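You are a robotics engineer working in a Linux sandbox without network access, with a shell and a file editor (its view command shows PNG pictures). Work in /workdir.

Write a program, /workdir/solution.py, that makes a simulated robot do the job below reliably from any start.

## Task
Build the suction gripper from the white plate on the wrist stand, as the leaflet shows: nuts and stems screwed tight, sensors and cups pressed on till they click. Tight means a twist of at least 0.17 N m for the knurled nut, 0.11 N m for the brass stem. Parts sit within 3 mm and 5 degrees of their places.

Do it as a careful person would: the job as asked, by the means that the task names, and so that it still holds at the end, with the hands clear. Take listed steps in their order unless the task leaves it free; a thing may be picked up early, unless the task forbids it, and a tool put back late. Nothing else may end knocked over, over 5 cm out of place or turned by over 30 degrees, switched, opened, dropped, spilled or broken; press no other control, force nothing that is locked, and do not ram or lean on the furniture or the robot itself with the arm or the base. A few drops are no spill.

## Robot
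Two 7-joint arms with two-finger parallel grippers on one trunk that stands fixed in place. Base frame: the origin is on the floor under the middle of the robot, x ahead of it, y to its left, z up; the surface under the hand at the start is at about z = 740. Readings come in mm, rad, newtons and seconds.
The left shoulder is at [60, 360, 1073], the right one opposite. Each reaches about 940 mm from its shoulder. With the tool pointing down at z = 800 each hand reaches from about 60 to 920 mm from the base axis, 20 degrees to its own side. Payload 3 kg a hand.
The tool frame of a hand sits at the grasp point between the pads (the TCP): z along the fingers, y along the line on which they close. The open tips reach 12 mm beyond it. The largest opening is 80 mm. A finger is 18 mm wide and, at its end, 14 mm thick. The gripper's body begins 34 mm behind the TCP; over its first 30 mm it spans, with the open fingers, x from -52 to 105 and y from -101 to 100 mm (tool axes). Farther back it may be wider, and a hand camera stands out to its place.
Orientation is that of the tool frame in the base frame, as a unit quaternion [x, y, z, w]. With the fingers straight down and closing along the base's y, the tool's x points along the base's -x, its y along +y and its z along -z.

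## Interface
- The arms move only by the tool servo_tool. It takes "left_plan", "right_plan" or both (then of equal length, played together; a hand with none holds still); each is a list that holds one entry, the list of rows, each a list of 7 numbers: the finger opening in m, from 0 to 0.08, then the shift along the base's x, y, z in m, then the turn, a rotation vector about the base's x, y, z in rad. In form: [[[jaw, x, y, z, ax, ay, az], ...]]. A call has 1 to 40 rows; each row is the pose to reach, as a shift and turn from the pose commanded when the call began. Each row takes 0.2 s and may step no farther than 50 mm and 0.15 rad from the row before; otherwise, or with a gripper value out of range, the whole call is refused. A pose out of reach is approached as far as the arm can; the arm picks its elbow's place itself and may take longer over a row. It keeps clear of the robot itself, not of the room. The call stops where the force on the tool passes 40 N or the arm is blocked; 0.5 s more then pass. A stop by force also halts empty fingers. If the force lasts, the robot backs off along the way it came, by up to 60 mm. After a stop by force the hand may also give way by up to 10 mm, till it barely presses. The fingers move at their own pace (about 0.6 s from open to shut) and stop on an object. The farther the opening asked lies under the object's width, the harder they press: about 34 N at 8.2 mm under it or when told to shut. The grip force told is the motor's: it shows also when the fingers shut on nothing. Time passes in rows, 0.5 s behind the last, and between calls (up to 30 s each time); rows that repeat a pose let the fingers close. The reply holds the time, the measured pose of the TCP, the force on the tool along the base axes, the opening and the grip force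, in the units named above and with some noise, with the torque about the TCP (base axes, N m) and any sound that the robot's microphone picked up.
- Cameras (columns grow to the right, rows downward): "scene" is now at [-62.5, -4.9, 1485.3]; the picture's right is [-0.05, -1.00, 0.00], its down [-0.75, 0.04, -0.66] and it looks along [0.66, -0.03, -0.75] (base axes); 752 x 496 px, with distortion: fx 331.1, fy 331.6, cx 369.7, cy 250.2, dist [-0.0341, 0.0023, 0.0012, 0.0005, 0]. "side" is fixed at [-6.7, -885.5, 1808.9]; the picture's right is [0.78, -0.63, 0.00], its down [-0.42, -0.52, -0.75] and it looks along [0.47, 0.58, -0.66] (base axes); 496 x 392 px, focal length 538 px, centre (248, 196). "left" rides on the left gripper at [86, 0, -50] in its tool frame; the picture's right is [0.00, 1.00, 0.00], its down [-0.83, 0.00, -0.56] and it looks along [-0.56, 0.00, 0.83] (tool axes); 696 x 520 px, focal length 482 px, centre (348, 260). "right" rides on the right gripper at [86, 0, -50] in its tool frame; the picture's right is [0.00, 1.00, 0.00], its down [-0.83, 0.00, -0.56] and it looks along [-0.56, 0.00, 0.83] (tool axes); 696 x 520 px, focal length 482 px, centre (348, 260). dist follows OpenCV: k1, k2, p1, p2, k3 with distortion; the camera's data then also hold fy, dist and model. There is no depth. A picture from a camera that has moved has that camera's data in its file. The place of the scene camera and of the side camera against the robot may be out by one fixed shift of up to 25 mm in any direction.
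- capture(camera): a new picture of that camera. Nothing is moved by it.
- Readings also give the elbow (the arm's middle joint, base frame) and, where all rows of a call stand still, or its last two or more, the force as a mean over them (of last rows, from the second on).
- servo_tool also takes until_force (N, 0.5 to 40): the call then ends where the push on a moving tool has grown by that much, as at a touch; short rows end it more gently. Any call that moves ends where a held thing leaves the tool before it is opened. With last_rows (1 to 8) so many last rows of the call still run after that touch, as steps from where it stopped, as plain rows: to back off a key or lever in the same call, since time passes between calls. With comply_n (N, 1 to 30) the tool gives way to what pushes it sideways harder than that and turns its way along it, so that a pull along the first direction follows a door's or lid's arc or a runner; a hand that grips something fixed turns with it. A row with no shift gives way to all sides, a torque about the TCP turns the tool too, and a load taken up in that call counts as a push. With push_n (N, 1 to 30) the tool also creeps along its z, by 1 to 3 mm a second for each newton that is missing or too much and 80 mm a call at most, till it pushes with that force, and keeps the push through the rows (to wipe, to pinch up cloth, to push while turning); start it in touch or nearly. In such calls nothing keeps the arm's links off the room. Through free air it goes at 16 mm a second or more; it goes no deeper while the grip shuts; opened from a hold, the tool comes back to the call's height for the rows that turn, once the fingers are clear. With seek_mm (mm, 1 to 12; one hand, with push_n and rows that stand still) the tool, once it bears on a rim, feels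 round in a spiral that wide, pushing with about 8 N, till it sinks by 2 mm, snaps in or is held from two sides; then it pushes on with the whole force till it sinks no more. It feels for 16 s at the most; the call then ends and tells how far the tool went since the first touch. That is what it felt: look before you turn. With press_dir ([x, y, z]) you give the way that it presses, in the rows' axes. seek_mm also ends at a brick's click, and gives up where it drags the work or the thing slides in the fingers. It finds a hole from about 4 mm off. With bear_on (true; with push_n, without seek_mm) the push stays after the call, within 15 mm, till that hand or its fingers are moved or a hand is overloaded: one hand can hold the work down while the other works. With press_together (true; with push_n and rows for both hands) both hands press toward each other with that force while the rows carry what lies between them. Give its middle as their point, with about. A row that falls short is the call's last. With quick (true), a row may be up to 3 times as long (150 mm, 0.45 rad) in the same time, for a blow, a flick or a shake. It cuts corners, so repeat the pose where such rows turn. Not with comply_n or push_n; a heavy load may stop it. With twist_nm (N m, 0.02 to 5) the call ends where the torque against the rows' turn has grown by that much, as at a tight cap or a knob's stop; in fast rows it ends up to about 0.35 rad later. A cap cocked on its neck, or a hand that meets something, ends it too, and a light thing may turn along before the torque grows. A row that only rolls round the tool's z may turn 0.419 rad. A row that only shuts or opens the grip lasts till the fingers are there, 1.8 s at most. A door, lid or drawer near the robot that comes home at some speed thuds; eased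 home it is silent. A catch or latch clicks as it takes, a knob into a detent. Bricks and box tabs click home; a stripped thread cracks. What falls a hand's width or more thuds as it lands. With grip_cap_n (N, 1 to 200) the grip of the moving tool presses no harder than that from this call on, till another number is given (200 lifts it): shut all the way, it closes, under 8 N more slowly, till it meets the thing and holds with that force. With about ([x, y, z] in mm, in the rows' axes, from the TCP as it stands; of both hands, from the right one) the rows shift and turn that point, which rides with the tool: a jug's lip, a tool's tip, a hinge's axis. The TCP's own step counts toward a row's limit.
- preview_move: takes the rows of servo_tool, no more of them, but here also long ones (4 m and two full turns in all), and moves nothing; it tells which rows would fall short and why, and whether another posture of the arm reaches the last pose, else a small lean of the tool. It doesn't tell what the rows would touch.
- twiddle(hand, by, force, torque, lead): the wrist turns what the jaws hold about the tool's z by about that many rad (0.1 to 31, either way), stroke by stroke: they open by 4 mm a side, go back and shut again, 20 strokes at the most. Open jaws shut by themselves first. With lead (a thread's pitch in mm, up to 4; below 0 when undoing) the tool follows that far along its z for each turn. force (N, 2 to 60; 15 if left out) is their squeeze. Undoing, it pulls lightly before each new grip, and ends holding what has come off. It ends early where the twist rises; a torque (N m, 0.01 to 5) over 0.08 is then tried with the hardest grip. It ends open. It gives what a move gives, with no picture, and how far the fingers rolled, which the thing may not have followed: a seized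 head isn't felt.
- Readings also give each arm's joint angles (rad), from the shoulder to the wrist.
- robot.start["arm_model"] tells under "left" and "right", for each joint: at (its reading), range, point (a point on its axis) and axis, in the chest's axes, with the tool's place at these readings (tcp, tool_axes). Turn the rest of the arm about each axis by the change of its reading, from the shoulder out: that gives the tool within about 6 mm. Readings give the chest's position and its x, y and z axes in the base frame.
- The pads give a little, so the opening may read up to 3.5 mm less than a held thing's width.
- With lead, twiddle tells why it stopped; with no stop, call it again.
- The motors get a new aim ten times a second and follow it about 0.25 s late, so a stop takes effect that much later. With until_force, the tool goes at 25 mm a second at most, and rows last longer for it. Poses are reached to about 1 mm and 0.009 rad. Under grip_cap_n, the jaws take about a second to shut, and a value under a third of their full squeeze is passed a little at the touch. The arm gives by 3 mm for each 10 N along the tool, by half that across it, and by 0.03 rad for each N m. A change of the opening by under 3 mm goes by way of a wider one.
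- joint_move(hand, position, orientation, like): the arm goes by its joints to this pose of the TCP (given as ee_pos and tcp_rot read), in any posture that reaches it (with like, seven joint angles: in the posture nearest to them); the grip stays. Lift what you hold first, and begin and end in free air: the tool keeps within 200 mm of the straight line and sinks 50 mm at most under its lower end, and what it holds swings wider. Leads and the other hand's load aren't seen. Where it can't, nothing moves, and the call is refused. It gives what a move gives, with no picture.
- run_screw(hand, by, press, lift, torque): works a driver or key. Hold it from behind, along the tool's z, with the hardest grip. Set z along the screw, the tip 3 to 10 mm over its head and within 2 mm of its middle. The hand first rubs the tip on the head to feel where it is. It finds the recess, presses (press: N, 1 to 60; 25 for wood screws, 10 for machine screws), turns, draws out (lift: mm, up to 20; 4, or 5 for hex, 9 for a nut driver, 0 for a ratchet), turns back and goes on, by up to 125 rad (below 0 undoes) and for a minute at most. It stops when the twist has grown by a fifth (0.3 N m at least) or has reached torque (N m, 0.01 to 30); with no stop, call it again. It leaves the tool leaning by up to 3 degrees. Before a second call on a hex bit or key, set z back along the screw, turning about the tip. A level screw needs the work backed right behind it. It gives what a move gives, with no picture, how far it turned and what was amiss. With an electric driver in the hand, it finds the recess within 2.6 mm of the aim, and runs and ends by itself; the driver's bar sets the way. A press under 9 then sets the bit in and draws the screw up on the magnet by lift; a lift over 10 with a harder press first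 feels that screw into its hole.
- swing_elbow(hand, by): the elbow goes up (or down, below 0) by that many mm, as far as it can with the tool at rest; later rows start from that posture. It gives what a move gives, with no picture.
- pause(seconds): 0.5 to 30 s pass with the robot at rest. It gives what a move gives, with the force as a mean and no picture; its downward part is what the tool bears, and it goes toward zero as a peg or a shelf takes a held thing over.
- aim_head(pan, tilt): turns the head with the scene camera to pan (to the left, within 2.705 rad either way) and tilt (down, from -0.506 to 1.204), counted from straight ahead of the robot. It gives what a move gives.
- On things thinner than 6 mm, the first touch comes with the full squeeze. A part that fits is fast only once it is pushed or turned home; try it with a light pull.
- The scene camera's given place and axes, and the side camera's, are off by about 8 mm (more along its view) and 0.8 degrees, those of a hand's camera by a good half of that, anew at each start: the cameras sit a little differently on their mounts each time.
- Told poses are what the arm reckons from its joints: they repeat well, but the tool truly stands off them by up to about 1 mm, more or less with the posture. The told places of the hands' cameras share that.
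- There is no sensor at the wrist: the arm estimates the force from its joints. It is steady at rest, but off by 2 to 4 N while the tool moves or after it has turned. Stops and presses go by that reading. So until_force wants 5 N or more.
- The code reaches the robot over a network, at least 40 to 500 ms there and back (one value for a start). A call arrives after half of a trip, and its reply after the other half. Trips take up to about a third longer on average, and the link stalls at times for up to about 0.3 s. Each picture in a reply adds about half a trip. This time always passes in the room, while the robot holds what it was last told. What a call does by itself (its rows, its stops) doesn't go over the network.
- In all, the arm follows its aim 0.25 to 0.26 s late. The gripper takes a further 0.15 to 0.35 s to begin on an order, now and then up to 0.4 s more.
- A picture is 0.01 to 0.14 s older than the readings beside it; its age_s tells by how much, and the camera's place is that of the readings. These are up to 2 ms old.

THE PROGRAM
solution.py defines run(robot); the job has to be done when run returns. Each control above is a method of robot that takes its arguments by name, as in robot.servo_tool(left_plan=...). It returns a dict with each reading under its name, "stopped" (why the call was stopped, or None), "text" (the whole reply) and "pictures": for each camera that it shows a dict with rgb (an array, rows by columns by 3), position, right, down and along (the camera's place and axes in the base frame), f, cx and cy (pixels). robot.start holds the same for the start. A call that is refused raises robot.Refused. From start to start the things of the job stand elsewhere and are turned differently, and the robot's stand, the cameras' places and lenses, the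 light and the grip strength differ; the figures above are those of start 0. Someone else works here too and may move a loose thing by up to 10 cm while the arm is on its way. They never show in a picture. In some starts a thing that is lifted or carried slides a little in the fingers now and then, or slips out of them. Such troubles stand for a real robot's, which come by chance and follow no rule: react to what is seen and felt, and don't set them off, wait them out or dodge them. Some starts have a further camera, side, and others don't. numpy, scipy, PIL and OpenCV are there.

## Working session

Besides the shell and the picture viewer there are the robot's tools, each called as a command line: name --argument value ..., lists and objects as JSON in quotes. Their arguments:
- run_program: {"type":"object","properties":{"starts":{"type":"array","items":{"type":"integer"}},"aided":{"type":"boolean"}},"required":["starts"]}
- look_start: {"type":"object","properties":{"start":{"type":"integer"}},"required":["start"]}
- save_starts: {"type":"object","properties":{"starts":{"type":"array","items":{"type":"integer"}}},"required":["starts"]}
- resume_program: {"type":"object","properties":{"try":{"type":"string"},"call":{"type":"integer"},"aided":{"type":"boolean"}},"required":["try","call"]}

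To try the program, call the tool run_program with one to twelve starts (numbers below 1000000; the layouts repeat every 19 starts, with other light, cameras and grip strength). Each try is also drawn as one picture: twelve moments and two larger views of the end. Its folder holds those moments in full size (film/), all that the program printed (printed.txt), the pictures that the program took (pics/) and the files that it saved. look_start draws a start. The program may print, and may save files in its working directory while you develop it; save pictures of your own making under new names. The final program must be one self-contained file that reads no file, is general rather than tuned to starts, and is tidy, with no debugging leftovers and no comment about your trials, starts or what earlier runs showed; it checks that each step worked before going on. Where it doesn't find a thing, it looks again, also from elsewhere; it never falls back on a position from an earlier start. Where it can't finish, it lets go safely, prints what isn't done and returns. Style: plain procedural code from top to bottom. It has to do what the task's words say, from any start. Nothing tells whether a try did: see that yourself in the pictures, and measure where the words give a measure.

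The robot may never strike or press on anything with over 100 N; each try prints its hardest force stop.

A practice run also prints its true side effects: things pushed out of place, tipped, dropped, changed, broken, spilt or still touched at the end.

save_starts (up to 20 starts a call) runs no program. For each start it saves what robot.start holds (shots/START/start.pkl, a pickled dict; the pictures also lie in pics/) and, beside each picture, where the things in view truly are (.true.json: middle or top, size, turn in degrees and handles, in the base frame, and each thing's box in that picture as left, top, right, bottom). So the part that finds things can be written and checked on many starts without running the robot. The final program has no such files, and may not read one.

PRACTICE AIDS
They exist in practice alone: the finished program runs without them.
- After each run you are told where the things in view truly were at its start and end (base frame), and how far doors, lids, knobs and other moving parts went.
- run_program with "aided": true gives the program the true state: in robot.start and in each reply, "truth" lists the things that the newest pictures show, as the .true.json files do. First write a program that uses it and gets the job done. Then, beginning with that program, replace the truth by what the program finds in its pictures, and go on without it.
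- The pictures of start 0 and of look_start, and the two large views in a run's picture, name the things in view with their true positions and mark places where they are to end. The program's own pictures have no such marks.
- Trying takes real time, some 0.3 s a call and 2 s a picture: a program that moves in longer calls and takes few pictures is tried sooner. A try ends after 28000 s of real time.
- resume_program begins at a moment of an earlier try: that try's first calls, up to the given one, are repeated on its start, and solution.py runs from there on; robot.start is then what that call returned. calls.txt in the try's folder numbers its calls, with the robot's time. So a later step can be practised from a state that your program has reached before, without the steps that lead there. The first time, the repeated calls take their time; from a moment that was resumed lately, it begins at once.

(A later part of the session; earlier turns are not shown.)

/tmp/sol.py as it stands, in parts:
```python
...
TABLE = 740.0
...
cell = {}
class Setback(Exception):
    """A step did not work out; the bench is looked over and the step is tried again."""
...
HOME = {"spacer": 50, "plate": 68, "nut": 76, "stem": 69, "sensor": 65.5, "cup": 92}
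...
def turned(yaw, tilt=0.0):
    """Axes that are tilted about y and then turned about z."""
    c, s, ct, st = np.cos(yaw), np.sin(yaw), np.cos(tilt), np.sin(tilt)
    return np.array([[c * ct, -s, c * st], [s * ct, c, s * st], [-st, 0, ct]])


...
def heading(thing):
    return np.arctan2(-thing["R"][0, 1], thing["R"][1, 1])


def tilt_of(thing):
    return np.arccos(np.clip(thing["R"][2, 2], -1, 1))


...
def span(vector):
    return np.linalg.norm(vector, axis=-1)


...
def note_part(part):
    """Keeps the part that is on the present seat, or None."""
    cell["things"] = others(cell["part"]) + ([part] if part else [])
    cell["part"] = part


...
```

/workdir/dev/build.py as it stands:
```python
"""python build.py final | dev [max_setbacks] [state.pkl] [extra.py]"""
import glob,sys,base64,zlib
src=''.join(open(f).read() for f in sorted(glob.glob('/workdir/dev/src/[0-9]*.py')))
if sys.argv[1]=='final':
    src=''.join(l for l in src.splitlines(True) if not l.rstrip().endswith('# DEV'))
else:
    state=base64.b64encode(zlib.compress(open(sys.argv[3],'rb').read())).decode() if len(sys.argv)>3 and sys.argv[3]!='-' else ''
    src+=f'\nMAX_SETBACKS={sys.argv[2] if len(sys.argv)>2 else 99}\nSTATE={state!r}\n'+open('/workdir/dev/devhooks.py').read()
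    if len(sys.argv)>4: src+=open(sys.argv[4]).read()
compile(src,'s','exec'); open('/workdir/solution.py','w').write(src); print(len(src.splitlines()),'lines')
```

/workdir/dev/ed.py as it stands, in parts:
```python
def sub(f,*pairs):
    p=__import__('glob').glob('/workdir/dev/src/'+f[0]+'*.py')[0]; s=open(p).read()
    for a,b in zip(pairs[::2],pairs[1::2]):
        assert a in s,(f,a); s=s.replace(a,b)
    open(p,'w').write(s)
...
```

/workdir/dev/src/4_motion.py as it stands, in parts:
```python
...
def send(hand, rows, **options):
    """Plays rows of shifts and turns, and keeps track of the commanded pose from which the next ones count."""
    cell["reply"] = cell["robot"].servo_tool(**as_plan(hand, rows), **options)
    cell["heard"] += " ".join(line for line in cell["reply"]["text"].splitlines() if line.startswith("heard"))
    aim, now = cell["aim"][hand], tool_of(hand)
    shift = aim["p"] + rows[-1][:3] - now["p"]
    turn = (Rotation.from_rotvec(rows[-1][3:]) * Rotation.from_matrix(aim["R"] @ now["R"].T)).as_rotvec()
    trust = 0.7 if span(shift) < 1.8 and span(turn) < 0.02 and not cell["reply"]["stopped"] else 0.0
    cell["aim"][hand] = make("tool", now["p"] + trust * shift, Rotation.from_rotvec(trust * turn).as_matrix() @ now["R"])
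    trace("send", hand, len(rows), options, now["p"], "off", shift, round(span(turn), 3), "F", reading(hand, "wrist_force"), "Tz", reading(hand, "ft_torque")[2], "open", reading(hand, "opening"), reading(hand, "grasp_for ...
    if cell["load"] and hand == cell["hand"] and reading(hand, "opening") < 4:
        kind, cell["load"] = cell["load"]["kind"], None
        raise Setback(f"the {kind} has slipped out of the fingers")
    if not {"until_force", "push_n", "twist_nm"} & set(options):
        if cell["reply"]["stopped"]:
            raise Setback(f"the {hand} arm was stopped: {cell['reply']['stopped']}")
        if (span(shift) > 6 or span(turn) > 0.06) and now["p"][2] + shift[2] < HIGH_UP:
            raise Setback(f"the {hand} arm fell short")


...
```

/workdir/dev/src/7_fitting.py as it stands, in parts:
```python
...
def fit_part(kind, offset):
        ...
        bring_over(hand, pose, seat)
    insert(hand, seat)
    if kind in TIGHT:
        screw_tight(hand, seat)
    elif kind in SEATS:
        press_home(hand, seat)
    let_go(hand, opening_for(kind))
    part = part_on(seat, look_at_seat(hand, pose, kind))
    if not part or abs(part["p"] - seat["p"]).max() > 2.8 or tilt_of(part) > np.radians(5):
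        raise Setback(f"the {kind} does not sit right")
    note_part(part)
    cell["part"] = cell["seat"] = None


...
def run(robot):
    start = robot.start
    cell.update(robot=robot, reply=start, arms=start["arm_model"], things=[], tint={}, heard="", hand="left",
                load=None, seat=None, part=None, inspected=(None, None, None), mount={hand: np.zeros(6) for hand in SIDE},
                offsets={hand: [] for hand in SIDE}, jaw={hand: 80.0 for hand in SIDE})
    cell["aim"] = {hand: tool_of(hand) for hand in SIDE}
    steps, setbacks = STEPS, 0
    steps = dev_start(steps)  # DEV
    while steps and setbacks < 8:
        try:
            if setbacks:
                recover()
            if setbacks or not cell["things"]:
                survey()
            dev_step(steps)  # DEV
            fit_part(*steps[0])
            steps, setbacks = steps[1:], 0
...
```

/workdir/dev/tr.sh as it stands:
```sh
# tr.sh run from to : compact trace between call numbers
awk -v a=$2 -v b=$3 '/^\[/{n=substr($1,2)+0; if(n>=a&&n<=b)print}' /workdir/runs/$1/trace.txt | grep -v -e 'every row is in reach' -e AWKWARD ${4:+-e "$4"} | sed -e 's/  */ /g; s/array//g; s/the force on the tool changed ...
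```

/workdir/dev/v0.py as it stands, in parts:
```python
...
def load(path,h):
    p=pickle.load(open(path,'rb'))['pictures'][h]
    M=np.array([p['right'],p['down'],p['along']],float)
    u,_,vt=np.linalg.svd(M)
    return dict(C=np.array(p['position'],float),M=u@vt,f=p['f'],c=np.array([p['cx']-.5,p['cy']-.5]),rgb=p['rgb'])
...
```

```bash
cd /workdir/dev; grep "GRASP.*stem\|LOAD stem" ../runs/015_start26/trace.txt | cut -c1-220; W=200 bash tr.sh 015_start26 618 670
```

```text
[167 299s p40] GRASP right stem(794.2,-157.2,739.7 y-14.0 t0 s0.75) [ 794.19 -157.16  761.7     2.9     0.  ] load [ 0.17 -0.   21.8 ] opening 18.6
[170 304s p41] LOAD stem [ 0.17 -0.   21.8 ] -> [ 0.02 -0.07 22.54] share 0.51
[187 328s p43] GRASP right stem(711.0,-31.7,749.5 y28.3 t0 s0.85) [710.95 -31.75 771.49   1.54  -0.22] load [-5.02 -0.   21.33] opening 18.6
[190 332s p44] LOAD stem [-5.02 -0.   21.33] -> [-4.92  0.02 20.32] share 0.78
[209 362s p46] GRASP left stem(818.5,18.2,739.8 y29.7 t0 s0.84) [818.5   18.23 761.8   -0.53   0.44] load [ 8.76  0.   20.08] opening 18.6
[212 367s p47] LOAD stem [ 8.76  0.   20.08] -> [ 8.48  0.06 19.61] share 0.83
[454 739s p79] GRASP right stem(472.2,-16.9,739.6 y60.1 t0 s0.76) [472.17 -16.85 761.57   1.05   0.  ] load [-0.07 -0.   21.94] opening 18.6
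[458 745s p80] LOAD stem [-0.07 -0.   21.94] -> [-0.12 -0.23 22.23] share 0.64
[506 820s p86] GRASP right stem(473.0,-89.0,739.6 y58.6 t0 s0.75) [473.03 -89.   761.56   1.02   0.  ] load [-0.12 -0.   22.05] opening 18.6
[510 826s p87] LOAD stem [-0.12 -0.   22.05] -> [-0.19  0.03 22.77] share 0.65
[561 904s p93] GRASP right stem(617.7,0.5,739.7 y-14.1 t0 s0.78) [617.73   0.51 761.72  -0.25   0.  ] load [-0.3   0.   21.98] opening 18.6
[565 912s p94] LOAD stem [-0.3   0.   21.98] -> [-0.35  0.1  21.72] share 0.61
[630 1010s p102] GRASP left stem(788.8,112.8,739.8 y20.9 t0 s0.71) [788.77 112.84 761.8   -1.99   0.  ] load [ 0.54 -0.   21.5 ] opening 20.6
[634 1016s p103] LOAD stem [ 0.54 -0.   21.5 ] -> [ 0.49  0.21 21.14] share 0.67
[618 998s p100] INSPECT left stem(789.2,112.7,740.0 y-4.8 t0 s0.76) -> stem(789.4,112.9,739.9 y11.4 t0 s0.73) last view 0.54 [0.04 -0.02 -0.]
[621 1003s p100] L 18 [776.4 74.9 871.7] off [0.23 0.13 0.16] 0.003 F [0.5 2. -0.6] Tz 0.14 open 32.5 0.1 q [0.1 1. 0.4 -0.4 -1.4] 
[624 1004s p101] L 5 [789.2 112.9 812.] off [0.17 0.05 -0.14] 0.004 F [0.1 1.6 -0.7] Tz 0.26 open 32.5 0.0 q [0.1 1.1 0.4 -0.4 -1.4] 
[625 1004s p102] INSPECT left stem(789.4,112.9,739.9 y11.4 t0 s0.73) -> stem(788.8,112.8,739.8 y20.9 t0 s0.71) last view 0.61 [-0.16 -0.48 -0.]
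[627 1006s p102] L 4 [788.6 113.1 816.9] off [0.17 -0.26 -0.1] 0.006 F [0.9 1.6 -0.7] Tz 0.19 open 32.5 0.1 q [0.1 1.1 0.4 -0.4 -1.5] 
[628 1007s p102] L 2 [789.2 112.8 797.5] off [-0.43 0.04 0.3] 0.004 F [-0.7 0.2 0.7] Tz 0.24 open 32.5 0.0 q [0.1 1.1 0.4 -0.4 -1.5] 
[629 1009s p102] L 2 {'until_force': 12} [788.8 112.3 761.3] off [-0.03 0.54 0.5] 0.004 F [0.6 1.8 -1.5] Tz -0.11 open 32.5 0.1 q [0.1 1.2 0.4 -0.4 -1.5] 
[630 1010s p102] L 1 {'grip_cap_n': 200} [788.8 112.3 761.2] off [-0.02 0.38 0.45] 0.008 F [0.8 1.7 -0.9] Tz -0.1 open 20.6 19.6 q [0.1 1.2 0.4 -0.4 -1.5] 
[630 1010s p102] GRASP left stem(788.8,112.8,739.8 y20.9 t0 s0.71) [788.77 112.84 761.8 -1.99 0.] load [0.54 -0. 21.5] opening 20.6
[631 1012s p102] L 4 [788.9 112.9 816.7] off [-0.13 -0.06 0.1] 0.007 F [1.2 1.4 -1.8] Tz -0.08 open 20.6 20.3 q [0.1 1.1 0.4 -0.4 -1.5] 
[632 1014s p102] L 9 [560.4 64.9 857.1] off [0.57 0.32 -0.33] 0.008 F [1.4 0.6 -2.2] Tz -0.17 open 20.6 19.9 q [0.1 0.5 0.5 -0.3 -0.8] 
[633 1016s p102] L 7 [710.8 65.7 860.4] off [0.17 -0.48 -0.4] 0.003 F [0.4 -0.1 -1.9] Tz -0.07 open 20.6 20.1 q [0.1 0.8 0.4 -0.4 -1.] 
[634 1016s p103] LOAD stem [0.54 -0. 21.5] -> [0.49 0.21 21.14] share 0.67
[635 1018s p103] L 3 [710.6 65. 841.4] off [0.3 -0.13 0.05] 0.0 F [0.1 1.4 -1.7] Tz -0.1 open 20.6 20.1 q [0.1 0.8 0.4 -0.4 -1.] 
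[636 1020s p103] L 6 {'until_force': 8} [710.8 64.5 833.1] off [0.01 0.41 -4.11] 0.003 F [0.3 -0.7 0.1] Tz 0.02 open 20.5 19.6 q [0.1 0.8 0.4 -0.4 -0.9] ['stopped in row 6 (left hand): touch']
[636 1020s p103] TOUCH stem [-0.1 -0.43 2.65]
[637 1022s p103] L 7 {'twist_nm': 1.5} [710.7 65.9 832.5] off [0.1 -1.4 0.05] 0.006 F [-3.6 3. 0.6] Tz 0.0 open 20.5 19.5 q [-0.2 1. 0.8 -0.8 -3.5] 
[638 1024s p103] L 1 [710.7 65.9 832.5] off [0.07 -0.98 0.03] 0.009 F [0.6 1.5 0.3] Tz -0.03 open 29.4 0.1 q [-0.2 1. 0.8 -0.8 -3.5] 
[639 1025s p103] L 2 {'until_force': 30} [711.3 64.3 836.6] off [-0.55 0.91 -0.08] 0.004 F [1. -0.5 -0.3] Tz -0.03 open 29.4 0.1 q [-0.2 1. 0.8 -0.8 -3.5] 
[640 1028s p103] L 15 [711.2 64.3 837.7] off [-0.28 0.63 0.06] 0.014 F [-1.6 -5.7 -1.] Tz -0.46 open 29.4 0.1 q [0.6 0.8 -0.3 0.2 2.] 
[641 1029s p103] L 2 [711.1 65.3 834.9] off [0.01 0.05 -0.04] 0.004 F [-1.4 -6.6 -0.5] Tz -0.57 open 29.4 0.0 q [0.6 0.8 -0.3 0.3 2.] 
[642 1031s p103] L 1 {'grip_cap_n': 8} [710.9 65.3 834.8] off [0.21 0.04 0.07] 0.003 F [-1.6 -6.3 0.] Tz -0.57 open 21.6 6.6 q [0.6 0.8 -0.3 0.3 2.] 
[643 1035s p103] L 15 {'twist_nm': 1.5} [710.7 65.5 833.8] off [0.35 -0.17 -0.16] 0.002 F [0.2 4.1 0.4] Tz 0.56 open 21.6 7.0 q [-0.2 1. 0.8 -0.8 -3.5] 
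[644 1036s p103] L 1 [710.7 65.5 833.9] off [0.24 -0.12 -0.21] 0.001 F [0.7 4.6 0.5] Tz 0.52 open 29.6 0.1 q [-0.2 1. 0.8 -0.8 -3.5] 
[645 1040s p103] L 15 [711.7 65. 834.7] off [-0.83 0.42 0.26] 0.007 F [-1.2 1. 0.] Tz 0.02 open 29.6 0.3 q [0.7 0.8 -0.3 0.3 2.] 
[646 1041s p103] L 2 [711.5 64.9 833.5] off [-0.39 0.45 0.39] 0.008 F [-1.8 1.2 -0.4] Tz 0.01 open 29.6 0.1 q [0.7 0.8 -0.3 0.3 2.] 
[647 1042s p103] L 1 {'grip_cap_n': 8} [711. 64.8 833.6] off [0.23 0.42 0.17] 0.004 F [-1.5 -2.1 -1.2] Tz 0.05 open 21.1 8.2 q [0.7 0.8 -0.3 0.3 2.] 
[648 1046s p103] L 15 {'twist_nm': 1.5} [711. 64.9 833.] off [0.16 0.19 -0.49] 0.006 F [1.5 4.2 3.2] Tz 0.37 open 18.9 6.5 q [-0.1 1. 0.8 -0.8 -3.5] 
[649 1048s p103] L 1 [711. 65.3 832.5] off [0.11 -0.26 0.16] 0.004 F [2.7 4.5 1.5] Tz 0.41 open 29.8 0.0 q [-0.1 1. 0.8 -0.8 -3.5] 
[650 1051s p103] L 15 [710.7 65.8 834.2] off [0.38 -0.69 -0.38] 0.005 F [1.3 0.7 0.7] Tz -0.07 open 29.8 0.0 q [0.7 0.8 -0.3 0.3 2.] 
[651 1052s p103] L 2 [710.8 65.7 832.7] off [0.31 -0.35 0.22] 0.003 F [0.6 0.2 0.7] Tz 0.02 open 29.8 0.0 q [0.7 0.8 -0.3 0.3 2.] 
[652 1054s p103] L 1 {'grip_cap_n': 8} [710.7 65.6 832.6] off [0.32 -0.14 0.25] 0.002 F [0.6 0.2 0.5] Tz 0.02 open 20.5 7.1 q [0.7 0.8 -0.3 0.3 2.] 
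[653 1059s p103] L 15 {'twist_nm': 1.5} [710.9 65.2 831.7] off [0.02 0.3 -0.13] 0.004 F [0.7 4.8 0.3] Tz 0.53 open 18.9 7.1 q [-0.1 1. 0.7 -0.7 -3.5] 
[654 1060s p103] L 1 [710.9 65.2 831.7] off [0.02 0.21 -0.09] 0.003 F [1. 5.3 0.3] Tz 0.48 open 29.8 0.2 q [-0.1 1. 0.7 -0.7 -3.5] 
[655 1064s p103] L 15 [711.4 65.2 832.6] off [-0.49 0.15 0.25] 0.007 F [0. -0.4 1.] Tz -0.02 open 29.8 0.1 q [0.7 0.8 -0.3 0.3 2.] 
[656 1064s p103] L 2 [711.3 65.2 831.6] off [-0.19 0.15 0.71] 0.006 F [-0.1 1.1 -0.5] Tz 0.03 open 29.8 0.1 q [0.7 0.8 -0.3 0.3 2.] 
[657 1066s p103] L 1 {'grip_cap_n': 32} [710.9 65.2 831.6] off [0.27 0.11 0.5] 0.004 F [-2.1 0.8 0.3] Tz 0.04 open 20.0 20.6 q [0.7 0.8 -0.3 0.3 2.] 
[658 1066s p103] L 1 {'twist_nm': 1.5} [710.9 65.3 831.6] off [0.19 -0.02 0.32] 0.006 F [-0.1 -1. -0.2] Tz 0.35 open 20.3 20.6 q [0.7 0.8 -0.3 0.3 1.9] 
[659 1067s p103] L 1 {'twist_nm': 1.5} [711. 65.3 831.6] off [0.03 -0.02 0.19] 0.003 F [0.2 1. 0.4] Tz 0.12 open 21.1 19.9 q [0.6 0.8 -0.3 0.2 1.7] 
[660 1068s p103] L 1 [710.9 65.1 831.6] off [0.12 0.19 0.13] 0.004 F [0.1 0.1 0.4] Tz 0.01 open 30.1 0.1 q [0.6 0.8 -0.3 0.2 1.7] 
[660 1068s p103] WRENCH stem [20. 20.3 21.1] 0.11
[661 1070s p103] L 1 {'grip_cap_n': 32} [710.9 65.1 831.6] off [0.09 0.13 0.09] 0.003 F [-0.2 0.4 0.5] Tz -0.01 open 21.0 19.5 q [0.6 0.8 -0.3 0.2 1.7] 
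[662 1070s p103] L 1 {'twist_nm': 1.5} [711. 65.3 831.5] off [-0.04 -0.11 0.14] 0.002 F [0.4 -0.3 -1.3] Tz 0.09 open 21.1 20.0 q [0.6 0.8 -0.2 0.2 1.6] 
[663 1071s p103] L 1 {'twist_nm': 1.5} [711.1 65.7 831.5] off [-0.13 -0.48 0.07] 0.003 F [0.7 -0.1 1.7] Tz 0.03 open 20.8 20.5 q [0.6 0.8 -0.2 0.2 1.5] 
[664 1072s p103] L 1 {'twist_nm': 1.5} [710.9 65.1 831.5] off [0.11 0.27 0.02] 0.002 F [-0.4 0.5 -0.5] Tz -0.22 open 19.8 20.1 q [0.6 0.8 -0.2 0.2 1.3] 
[665 1073s p103] L 1 {'twist_nm': 1.5} [710.8 65.1 831.5] off [0.18 0.19 -0.02] 0.004 F [-0.8 -0.5 -0.8] Tz 0.09 open 18.6 19.6 q [0.5 0.8 -0.1 0.1 1.2] 
[666 1073s p103] L 1 {'twist_nm': 1.5} [710.9 65.2 831.5] off [0.02 0.03 -0.04] 0.012 F [1.4 0.8 0.2] Tz 0.34 open 19.4 19.7 q [0.5 0.8 -0.1 0.1 1.1] 
[667 1075s p103] L 1 [711. 65.2 831.6] off [-0.08 0.02 -0.13] 0.003 F [1.2 0.5 -0.1] Tz -0.03 open 30.2 0.1 q [0.5 0.8 -0.1 0.1 1.1] 
[667 1075s p103] WRENCH stem [21. 21.1 20.8 19.8 18.6 19.4] 0.37
[668 1076s p103] L 1 [711. 65.3 831.6] off [-0.06 -0.08 -0.09] 0.002 F [1.3 0.5 -0.2] Tz 0.0 open 33.3 0.1 q [0.5 0.8 -0.1 0.1 1.1] 
[669 1079s p103] L 3 {'until_force': 30} [711. 65.2 887.1] off [-0.27 -0.15 -0.56] 0.001 F [-0.6 0.2 0.7] Tz 0.01 open 33.3 0.2 q [0.5 0.7 -0.1 0.1 1.1] 
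```

```bash
cd /workdir/dev; W=260 bash tr.sh 015_start28 506 516; grep SETBACK ../runs/015_start28/trace.txt
```

```text
[506 774s p139] R 9 {'until_force': 8} [660.1 24.3 838.3] off [-0.34 -0.55 -9.05] 0.002 F [-1.4 0.6 -0.2] Tz 0.08 open 23.4 38.5 q [-0. 1. 0.8 -0.8 -0.6] ['stopped in row 6 (right hand): touch']
[506 774s p139] TOUCH nut [0.37 0.46 7.28]
[507 777s p139] R 9 {'twist_nm': 1.5} [660.2 23.7 838.1] off [-0.1 0.6 -0.45] 0.009 F [-1.1 -5.1 0.1] Tz 0.87 open 22.9 38.5 q [0.9 0.8 -0.4 0.4 2.1] 
[508 778s p139] R 1 [660.2 24. 838.1] off [-0.07 0.12 -0.32] 0.004 F [-1.8 -4.4 -0.3] Tz 0.95 open 33.3 0.1 q [0.9 0.8 -0.4 0.4 2.1] 
[509 779s p139] R 2 {'until_force': 30} [659.9 24. 841.4] off [0.25 0.09 0.48] 0.003 F [-0.1 -0.1 -2.] Tz -0.15 open 33.3 0.1 q [0.9 0.8 -0.4 0.4 2.1] 
[510 783s p139] R 15 [659.6 24.6 843.] off [0.48 -0.54 -0.06] 0.012 F [2.3 4.1 0.8] Tz -1.15 open 33.3 0.0 q [0.1 0.9 0.7 -0.6 -3.5] 
[511 784s p139] R 2 [660.4 23.3 837.6] off [-0.31 0.63 0.15] 0.005 F [3.5 4.8 -0.2] Tz -1.06 open 33.3 0.1 q [0.1 0.9 0.6 -0.6 -3.5] 
[512 786s p139] R 1 {'grip_cap_n': 8} [660.2 23.8 837.2] off [-0.01 -0.06 0.51] 0.004 F [3.6 2.7 0.6] Tz -1.23 open 23.9 10.5 q [0.1 0.9 0.6 -0.6 -3.5] ['stopped in row 1 (right hand): the held thing left the tool']
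[512 786s p139] SETBACK the right arm was stopped: stopped in row 1 (right hand): the held thing left the tool
[513 787s p139] R 1 [660.1 23.8 837.2] off [0.1 0. 0.] 0.0 F [3.3 2.4 0.4] Tz -1.21 open 33.8 0.1 q [0.1 0.9 0.6 -0.6 -3.5] 
[514 790s p139] R 3 {'until_force': 30} [659.8 23.8 892.4] off [0.36 -0.03 -0.2] 0.0 F [-2.2 4.4 -0.8] Tz 0.13 open 33.8 0.0 q [0. 0.8 0.7 -0.6 -3.5] 
[516 796s p139] R 25 [660.2 62.9 941.1] off [0.17 0.14 -0.1] 0.004 F [0.5 2. 1.4] Tz 0.08 open 36.9 0.0 q [0.4 0.7 0.3 -0.2 -0.8] 
[75 131s p25] SETBACK the sensor has slipped out of the fingers @ run>fit_part>make_room>shift>put_down>travel>move>send
[184 294s p51] SETBACK the sensor next to the nut is no longer where it was @ run>fit_part>make_room>shift>inspect
[263 426s p71] SETBACK the sensor has slipped out of the fingers @ run>fit_part>make_room>shift>put_down>travel>move>send
[298 480s p85] SETBACK the sensor is no longer where it was @ run>fit_part>make_room>shift>inspect
[339 545s p99] SETBACK the sensor has slipped out of the fingers @ run>fit_part>make_room>shift>put_down>travel>move>send
[512 786s p139] SETBACK the right arm was stopped: stopped in row 1 (right hand): the held thing left the tool; the commanded pose is now the measured one @ run>fit_part>screw_tight>set_jaw>send
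[916 1500s p194] SETBACK the sensor has slipped out of the fingers @ run>fit_part>bring_over>move>send
```

```bash
cd /workdir/dev; cat > t21.py <<'E'
import pickle,glob,sys
run=sys.argv[1]; a,b=int(sys.argv[3]),int(sys.argv[4])
last=None
for n in range(a,b+1):
    r=pickle.load(open(f'/workdir/runs/{run}/v{n:03d}.pkl','rb'))
    s=sorted((t['centre'],t['yaw'],t['tilt']) for t in r['truth'] or [] if sys.argv[2] in t['name'])
    if s and s!=last: print(n,s); last=s
E
python t21.py 015_start28 sensor 20 125; grep "INSPECT\|PUT\|GRASP\|GONE\|SETBACK" ../runs/015_start28/trace.txt | awk '{n=substr($1,2)+0; if(n<440)print}' | cut -c1-190
```

```text
20 [([660.0, 173.0, 762.0], -74.0, 0), ([772.0, 378.0, 762.0], 0.0, 0)]
26 [([568.0, 84.0, 748.0], -37.0, 90), ([772.0, 378.0, 762.0], 0.0, 0)]
49 [([586.0, 74.0, 748.0], -95.0, 90), ([772.0, 378.0, 762.0], 0.0, 0)]
69 [([597.0, -196.0, 779.0], -153.0, 90), ([772.0, 378.0, 762.0], 0.0, 0)]
70 [([598.0, -197.0, 748.0], -156.0, 90), ([772.0, 378.0, 762.0], 0.0, 0)]
72 [([563.0, -151.0, 748.0], 85.0, 90), ([772.0, 378.0, 762.0], 0.0, 0)]
85 [([615.0, -198.0, 748.0], 86.0, 90), ([772.0, 378.0, 762.0], 0.0, 0)]
100 [([470.0, -299.0, 748.0], 122.0, 90), ([772.0, 378.0, 762.0], 0.0, 0)]
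114 [([581.0, -126.0, 792.0], 20.0, 0), ([772.0, 378.0, 762.0], 0.0, 0)]
115 [([580.0, -126.0, 762.0], 21.0, 0), ([772.0, 378.0, 762.0], 0.0, 0)]
117 [([598.0, -180.0, 793.0], 21.0, 0), ([772.0, 378.0, 762.0], 0.0, 0)]
118 [([598.0, -180.0, 762.0], 21.0, 0), ([772.0, 378.0, 762.0], 0.0, 0)]
[50 90s p22] INSPECT left nut(744.7,192.0,740.0 y0.0 t0 s0.82) -> nut(743.7,192.3,739.5 y0.0 t0 s0.92) last view 0.98 [-0.02 -0.06 -0.  ]
[55 99s p22] GRASP left nut(743.7,192.3,739.5 y0.0 t0 s0.92) [743.72 192.26 754.47  -0.26   0.  ] load [-0.56 -0.   15.13] opening 23.7
[60 106s p23] PUT left nut(436.9,251.4,740.0 y-0.1 t0 s0.00) [436.   252.   755.    -0.26   0.  ]
[68 119s p25] INSPECT left sensor(661.6,172.1,740.0 y0.0 t0 s0.86) -> sensor(660.8,172.5,739.5 y0.0 t0 s0.88) last view 0.91 [ 0.06 -0.06 -0.  ]
[73 127s p25] GRASP left sensor(660.8,172.5,739.5 y0.0 t0 s0.88) [660.83 172.51 771.52  -0.79   0.  ] load [ 0.21  0.   31.88] opening 14.8
[75 131s p25] SETBACK the sensor has slipped out of the fingers @ run>fit_part>make_room>shift>put_down>travel>move>send
[108 181s p39] INSPECT right cup(661.7,-120.2,740.0 y-0.0 t0 s0.84) -> cup(660.6,-119.9,740.2 y0.0 t0 s0.95) last view 0.99 [ 0.02  0.12 -0.  ]
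[113 189s p39] GRASP right cup(660.6,-119.9,740.2 y0.0 t0 s0.95) [ 660.65 -119.92  765.18    0.26    0.  ] load [-0.39  0.   25.32] opening 35.1
[118 196s p40] PUT right cup(454.7,-233.9,740.0 y-0.0 t0 s0.00) [ 454.   -234.    765.      0.26    0.  ]
[127 212s p42] INSPECT left stem(608.1,162.0,740.0 y-8.0 t0 s0.77) -> stem(607.0,161.9,739.8 y-16.0 t0 s0.73) last view 0.57 [ 0.02 -0.08 -0.  ]
[133 220s p42] GRASP left stem(607.0,161.9,739.8 y-16.0 t0 s0.73) [606.98 161.91 761.81  -1.33   0.  ] load [-0.28 -0.   21.89] opening 18.2
[138 227s p43] PUT left stem(436.1,-0.3,740.0 y-16.0 t0 s0.00) [436.     0.   762.    -1.33   0.  ]
[148 239s p45] INSPECT left stem(793.0,189.3,740.0 y-0.8 t0 s0.80) -> stem(791.3,189.1,740.0 y-3.3 t0 s0.82) last view 0.78 [0.02 0.02 0.  ]
[153 245s p45] GRASP left stem(791.3,189.1,740.0 y-3.3 t0 s0.82) [791.34 189.14 762.04  -0.06   0.22] load [ 4.7   0.   21.35] opening 18.2
[158 254s p46] PUT left stem(454.3,-163.0,740.0 y-5.0 t0 s0.00) [ 454.   -162.    762.     -0.06    0.22]
[166 266s p48] INSPECT left plate(520.9,57.5,752.0 y89.9 t0 s0.92) -> plate(520.0,57.7,752.0 y89.9 t0 s0.92) last view 0.98 [-0.01  0.03  0.  ]
[171 273s p48] GRASP left plate(520.0,57.7,752.0 y89.9 t0 s0.92) [528.01  57.7  761.01  -1.57   0.  ] load [-0.02 -0.    8.71] opening 55.9
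[176 279s p49] PUT left plate(497.2,57.4,752.0 y90.1 t0 s0.00) [497.    57.46 761.38  -1.57   0.  ]
[184 294s p51] INSPECT left nut(454.3,158.4,740.0 y0.0 t0 s0.80) -> nut(453.6,158.5,739.8 y-0.0 t0 s0.71) last view 0.84 [ 0.01 -0.1  -0.  ]
[184 294s p51] GONE sensor(556.4,65.3,748.0 y53.7 t90 s0.64)
[184 294s p51] SETBACK the sensor next to the nut is no longer where it was @ run>fit_part>make_room>shift>inspect
[219 352s p65] INSPECT right nut(454.9,158.4,740.0 y0.0 t0 s0.74) -> nut(454.1,159.0,739.6 y0.0 t0 s0.70) last view 0.84 [-0.02  0.01 -0.  ]
[224 361s p65] GRASP right nut(454.1,159.0,739.6 y0.0 t0 s0.70) [453.83 159.04 755.87   0.     0.22] load [ 3.29  0.   15.94] opening 23.4
[229 368s p66] PUT right nut(417.7,197.9,740.0 y30.0 t0 s0.00) [417.76 197.86 756.25   0.52   0.22]
[237 380s p68] INSPECT right sensor(565.7,75.2,748.0 y-5.7 t90 s0.67) -> sensor(564.6,76.1,747.7 y-6.0 t90 s0.62) last view 0.44 [-0.02  0.08  0.  ]
[242 389s p68] GRASP right sensor(564.6,76.1,747.7 y-6.0 t90 s0.62) [592.35  73.2  757.66  -0.1    0.11] load [28.95  0.    6.68] opening 14.6
[247 397s p69] PUT right sensor(589.7,-176.6,747.6 y-66.1 t90 s0.62) [ 600.19 -202.91  757.93   -1.15    0.11]
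[256 411s p71] INSPECT right sensor(589.7,-176.6,747.6 y-66.1 t90 s0.62) -> sensor(589.5,-176.6,747.4 y-66.1 t90 s0.59) last view 0.58 [-0.28  0.74  0.  ]
[261 418s p71] GRASP right sensor(589.5,-176.6,747.4 y-66.1 t90 s0.59) [ 604.66 -210.78  756.89    1.99    0.44] load [-30.     0.    24.21] opening 14.6
[263 426s p71] SETBACK the sensor has slipped out of the fingers @ run>fit_part>make_room>shift>put_down>travel>move>send
[298 480s p85] INSPECT right sensor(585.9,-153.8,748.0 y175.4 t90 s0.66) -> sensor(586.2,-152.8,747.8 y175.8 t90 s0.27) last view 0.0 [-0.01 -0.1  -0.  ]
[298 480s p85] SETBACK the sensor is no longer where it was @ run>fit_part>make_room>shift>inspect
[332 534s p99] INSPECT right sensor(637.4,-200.2,748.0 y175.9 t90 s0.65) -> sensor(637.8,-199.1,747.7 y176.0 t90 s0.67) last view 0.65 [ 0.07 -0.02  0.  ]
[337 541s p99] GRASP right sensor(637.8,-199.1,747.7 y176.0 t90 s0.67) [ 604.83 -196.73  754.2    -0.07    0.  ] load [-33.13  -0.     6.56] opening 14.6
[339 545s p99] SETBACK the sensor has slipped out of the fingers @ run>fit_part>make_room>shift>put_down>travel>move>send
[375 595s p113] INSPECT right sensor(488.4,-288.2,748.0 y-146.9 t90 s0.64) -> sensor(488.9,-287.2,747.7 y-147.7 t90 s0.62) last view 0.7 [0.28 0.08 0.  ]
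[380 602s p113] GRASP right sensor(488.9,-287.2,747.7 y-147.7 t90 s0.62) [ 457.34 -307.14  756.89    0.56    0.44] load [-30.15  -0.    24.14] opening 14.3
[385 612s p114] PUT right sensor(580.6,-126.5,740.0 y152.1 t0 s0.00) [ 588.13 -130.26  777.32   -0.48   -1.13]
[395 637s p116] INSPECT right sensor(580.6,-126.5,740.0 y152.1 t0 s0.00) -> sensor(581.1,-125.8,739.7 y152.1 t0 s0.87) last view 0.85 [ 0.12  0.07 -0.  ]
[400 650s p116] GRASP right sensor(581.1,-125.8,739.7 y152.1 t0 s0.87) [ 581.12 -125.85  771.73    0.3     0.  ] load [-0.1   0.   31.87] opening 14.8
[405 656s p117] PUT right sensor(598.6,-180.2,740.0 y152.2 t0 s0.00) [ 598.  -180.   772.     0.3    0. ]
[423 679s p121] INSPECT right spacer(853.1,-281.9,740.0 y6.3 t0 s0.82) -> spacer(852.5,-280.6,739.7 y6.5 t0 s0.82) last view 0.71 [ 0.02 -0.09 -0.  ]
[428 684s p121] GRASP right spacer(852.5,-280.6,739.7 y6.5 t0 s0.82) [ 852.19 -280.63  755.87    0.11    0.22] load [ 3.52 -0.   15.71] opening 47.8
[433 691s p122] PUT right spacer(742.1,-287.8,740.0 y6.5 t0 s0.00) [ 741.73 -288.03  756.21    0.11    0.22]
```

```bash
cd /workdir/runs; for d in 011* 012* 013* 014* 015*; do echo "$d grasps: $(grep -o 'GRASP [a-z]* [a-z]*' $d/trace.txt | awk '{print $3}' | sort | uniq -c | tr -s ' \n' ' ') | slips: $(grep 'SETBACK.*\(slipped\|slid\)' $d/trace.txt | awk '{print $6}' | tr '\n' ' ')"; done; cd ../dev; W=230 bash tr.sh 015_start28 73 75;  W=230 bash tr.sh 015_start28 913 916
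```

```text
011_start0 grasps:  1 cup 1 sensor 3 stem  | slips: 
011_start13 grasps:  1 cup 2 nut 1 plate 1 sensor 1 spacer 1 stem  | slips: nut 
011_start4 grasps:  | slips: 
011_start9 grasps:  1 nut 1 sensor 1 stem  | slips: 
012_start0 grasps:  1 cup 2 nut 1 plate 3 sensor 1 spacer 7 stem  | slips: 
012_start13 grasps:  1 cup 2 nut 1 plate 3 sensor 2 spacer 1 stem  | slips: sensor spacer nut 
012_start4 grasps:  4 cup 3 nut 1 plate 2 sensor 1 spacer 3 stem  | slips: 
012_start9 grasps:  1 cup 3 nut 1 plate 1 sensor 3 spacer 3 stem  | slips: spacer 
013_start0 grasps:  1 stem  | slips: 
014_start0 grasps:  5 cup 6 nut 1 plate 3 sensor 1 spacer 9 stem  | slips: 
014_start13 grasps:  7 cup 4 nut 1 plate 3 sensor 1 spacer 16 stem  | slips: 
014_start17 grasps:  8 cup 5 nut 1 plate 3 sensor 1 spacer 19 stem  | slips: stem stem stem nut 
014_start9 grasps:  1 cup 3 nut 1 plate 1 sensor 2 spacer 9 stem  | slips: stem 
015_start20 grasps:  5 cup 2 nut 1 plate 3 sensor 1 spacer 6 stem  | slips: 
015_start26 grasps:  8 cup 3 nut 1 plate 3 sensor 1 spacer 7 stem  | slips: 
015_start27 grasps:  1 cup 3 nut 1 plate 1 sensor 1 spacer 4 stem  | slips: 
015_start28 grasps:  5 cup 4 nut 2 plate 11 sensor 2 spacer 6 stem  | slips: sensor sensor sensor sensor 
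[73 127s p25] L 1 {'grip_cap_n': 200} [660.6 172. 771.4] off [0.19 0.36 0.08] 0.004 F [0.7 -1. -0.1] Tz -0.02 open 14.8 39.4 q [0.4 0.7 -0.1 0.1 -0.6] 
[73 127s p25] GRASP left sensor(660.8,172.5,739.5 y0.0 t0 s0.88) [660.83 172.51 771.52 -0.79 0.] load [0.21 0. 31.88] opening 14.8
[74 128s p25] L 4 [660.8 172.5 826.9] off [0.03 0.01 -0.38] 0.005 F [2.1 -1.6 -1.4] Tz -0.01 open 14.8 39.5 q [0.4 0.6 -0.1 0.1 -0.5] 
[75 131s p25] L 16 [507.8 -128.4 847.1] off [-53.8 -105.6 -45.1] 0.002 F [1. -1.7 -1.2] Tz 0.03 open 0.0 29.2 q [0.8 0.6 -0. 0. 0.] ['stopped in row 12 (left hand): the held thing left the tool']
[75 131s p25] SETBACK the sensor has slipped out of the fingers @ run>fit_part>make_room>shift>put_down>travel>move>send
[913 1495s p194] R 2 {'until_force': 12} [597.9 -180.2 770.8] off [0.06 0.3 0.55] 0.003 F [1.4 -1.6 -2.8] Tz -0.17 open 27.8 0.1 q [0.1 0.6 0.2 -0.2 -1.1] 
[914 1496s p194] R 1 {'grip_cap_n': 200} [597.7 -180.5 771.1] off [0.24 0.51 0.09] 0.004 F [1.8 -1.5 -2.9] Tz -0.02 open 14.8 39.2 q [0.1 0.6 0.2 -0.2 -1.1] 
[914 1496s p194] GRASP right sensor(598.0,-179.9,739.4 y-0.0 t0 s0.87) [597.96 -179.9 771.35 1.57 0.] load [-0.21 -0. 31.45] opening 14.8
[915 1498s p194] R 4 [598.2 -179.8 826.6] off [-0.24 -0.1 -0.25] 0.003 F [0.3 -1.9 -3.3] Tz -0.21 open 14.8 39.4 q [0.1 0.5 0.2 -0.2 -1.1] 
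[916 1500s p194] R 5 [508.7 -75.7 826.5] off [0.55 -0.26 -0.07] 0.008 F [0.3 -0.2 -1.6] Tz -0.07 open 0.0 30.1 q [0.3 0.4 0.3 -0.2 -0.8] ['stopped in row 5 (right hand): the held thing left the tool']
[916 1500s p194] SETBACK the sensor has slipped out of the fingers @ run>fit_part>bring_over>move>send
```

```bash
cd /workdir/dev; cat ed.py; cat > /tmp/e.py <<'E'
from ed import *
sub('7', '''    if not part or abs(part["p"] - seat["p"]).max() > 2.8 or tilt_of(part) > np.radians(5):
        raise Setback(f"the {kind} does not sit right")
    note_part(part)
''', '''    if not part or span((part["p"] - seat["p"])[:2]) > 3 or part["p"][2] > seat["p"][2] + 2.8 \\
            or tilt_of(part) > np.radians(5):
        raise Setback(f"the {kind} does not sit right")
    note_part(dict(part, p=np.append(part["p"][:2], TABLE + HOME[kind]), R=turned(heading(part))))
''', 'while steps and setbacks < 8:', 'while steps and setbacks < 14:')
sub('4', '''        if cell["reply"]["stopped"]:
            raise Setback(f"the {hand} arm was stopped''', '''        if cell["reply"]["stopped"] and (cell["load"] or "left the tool" not in cell["reply"]["stopped"]):
            raise Setback(f"the {hand} arm was stopped''')
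E
PYTHONPATH=. python /tmp/e.py; python build.py dev 14
```

```text
def sub(f,*pairs):
    p=__import__('glob').glob('/workdir/dev/src/'+f[0]+'*.py')[0]; s=open(p).read()
    for a,b in zip(pairs[::2],pairs[1::2]):
        assert a in s,(f,a); s=s.replace(a,b)
    open(p,'w').write(s)
def swap(f,a,b,new):
    p=__import__('glob').glob('/workdir/dev/src/'+f[0]+'*.py')[0]; s=open(p).read(); i=s.index(a); j=s.index(b,i) if b else len(s); open(p,'w').write(s[:i]+new+s[j:])
1485 lines
```

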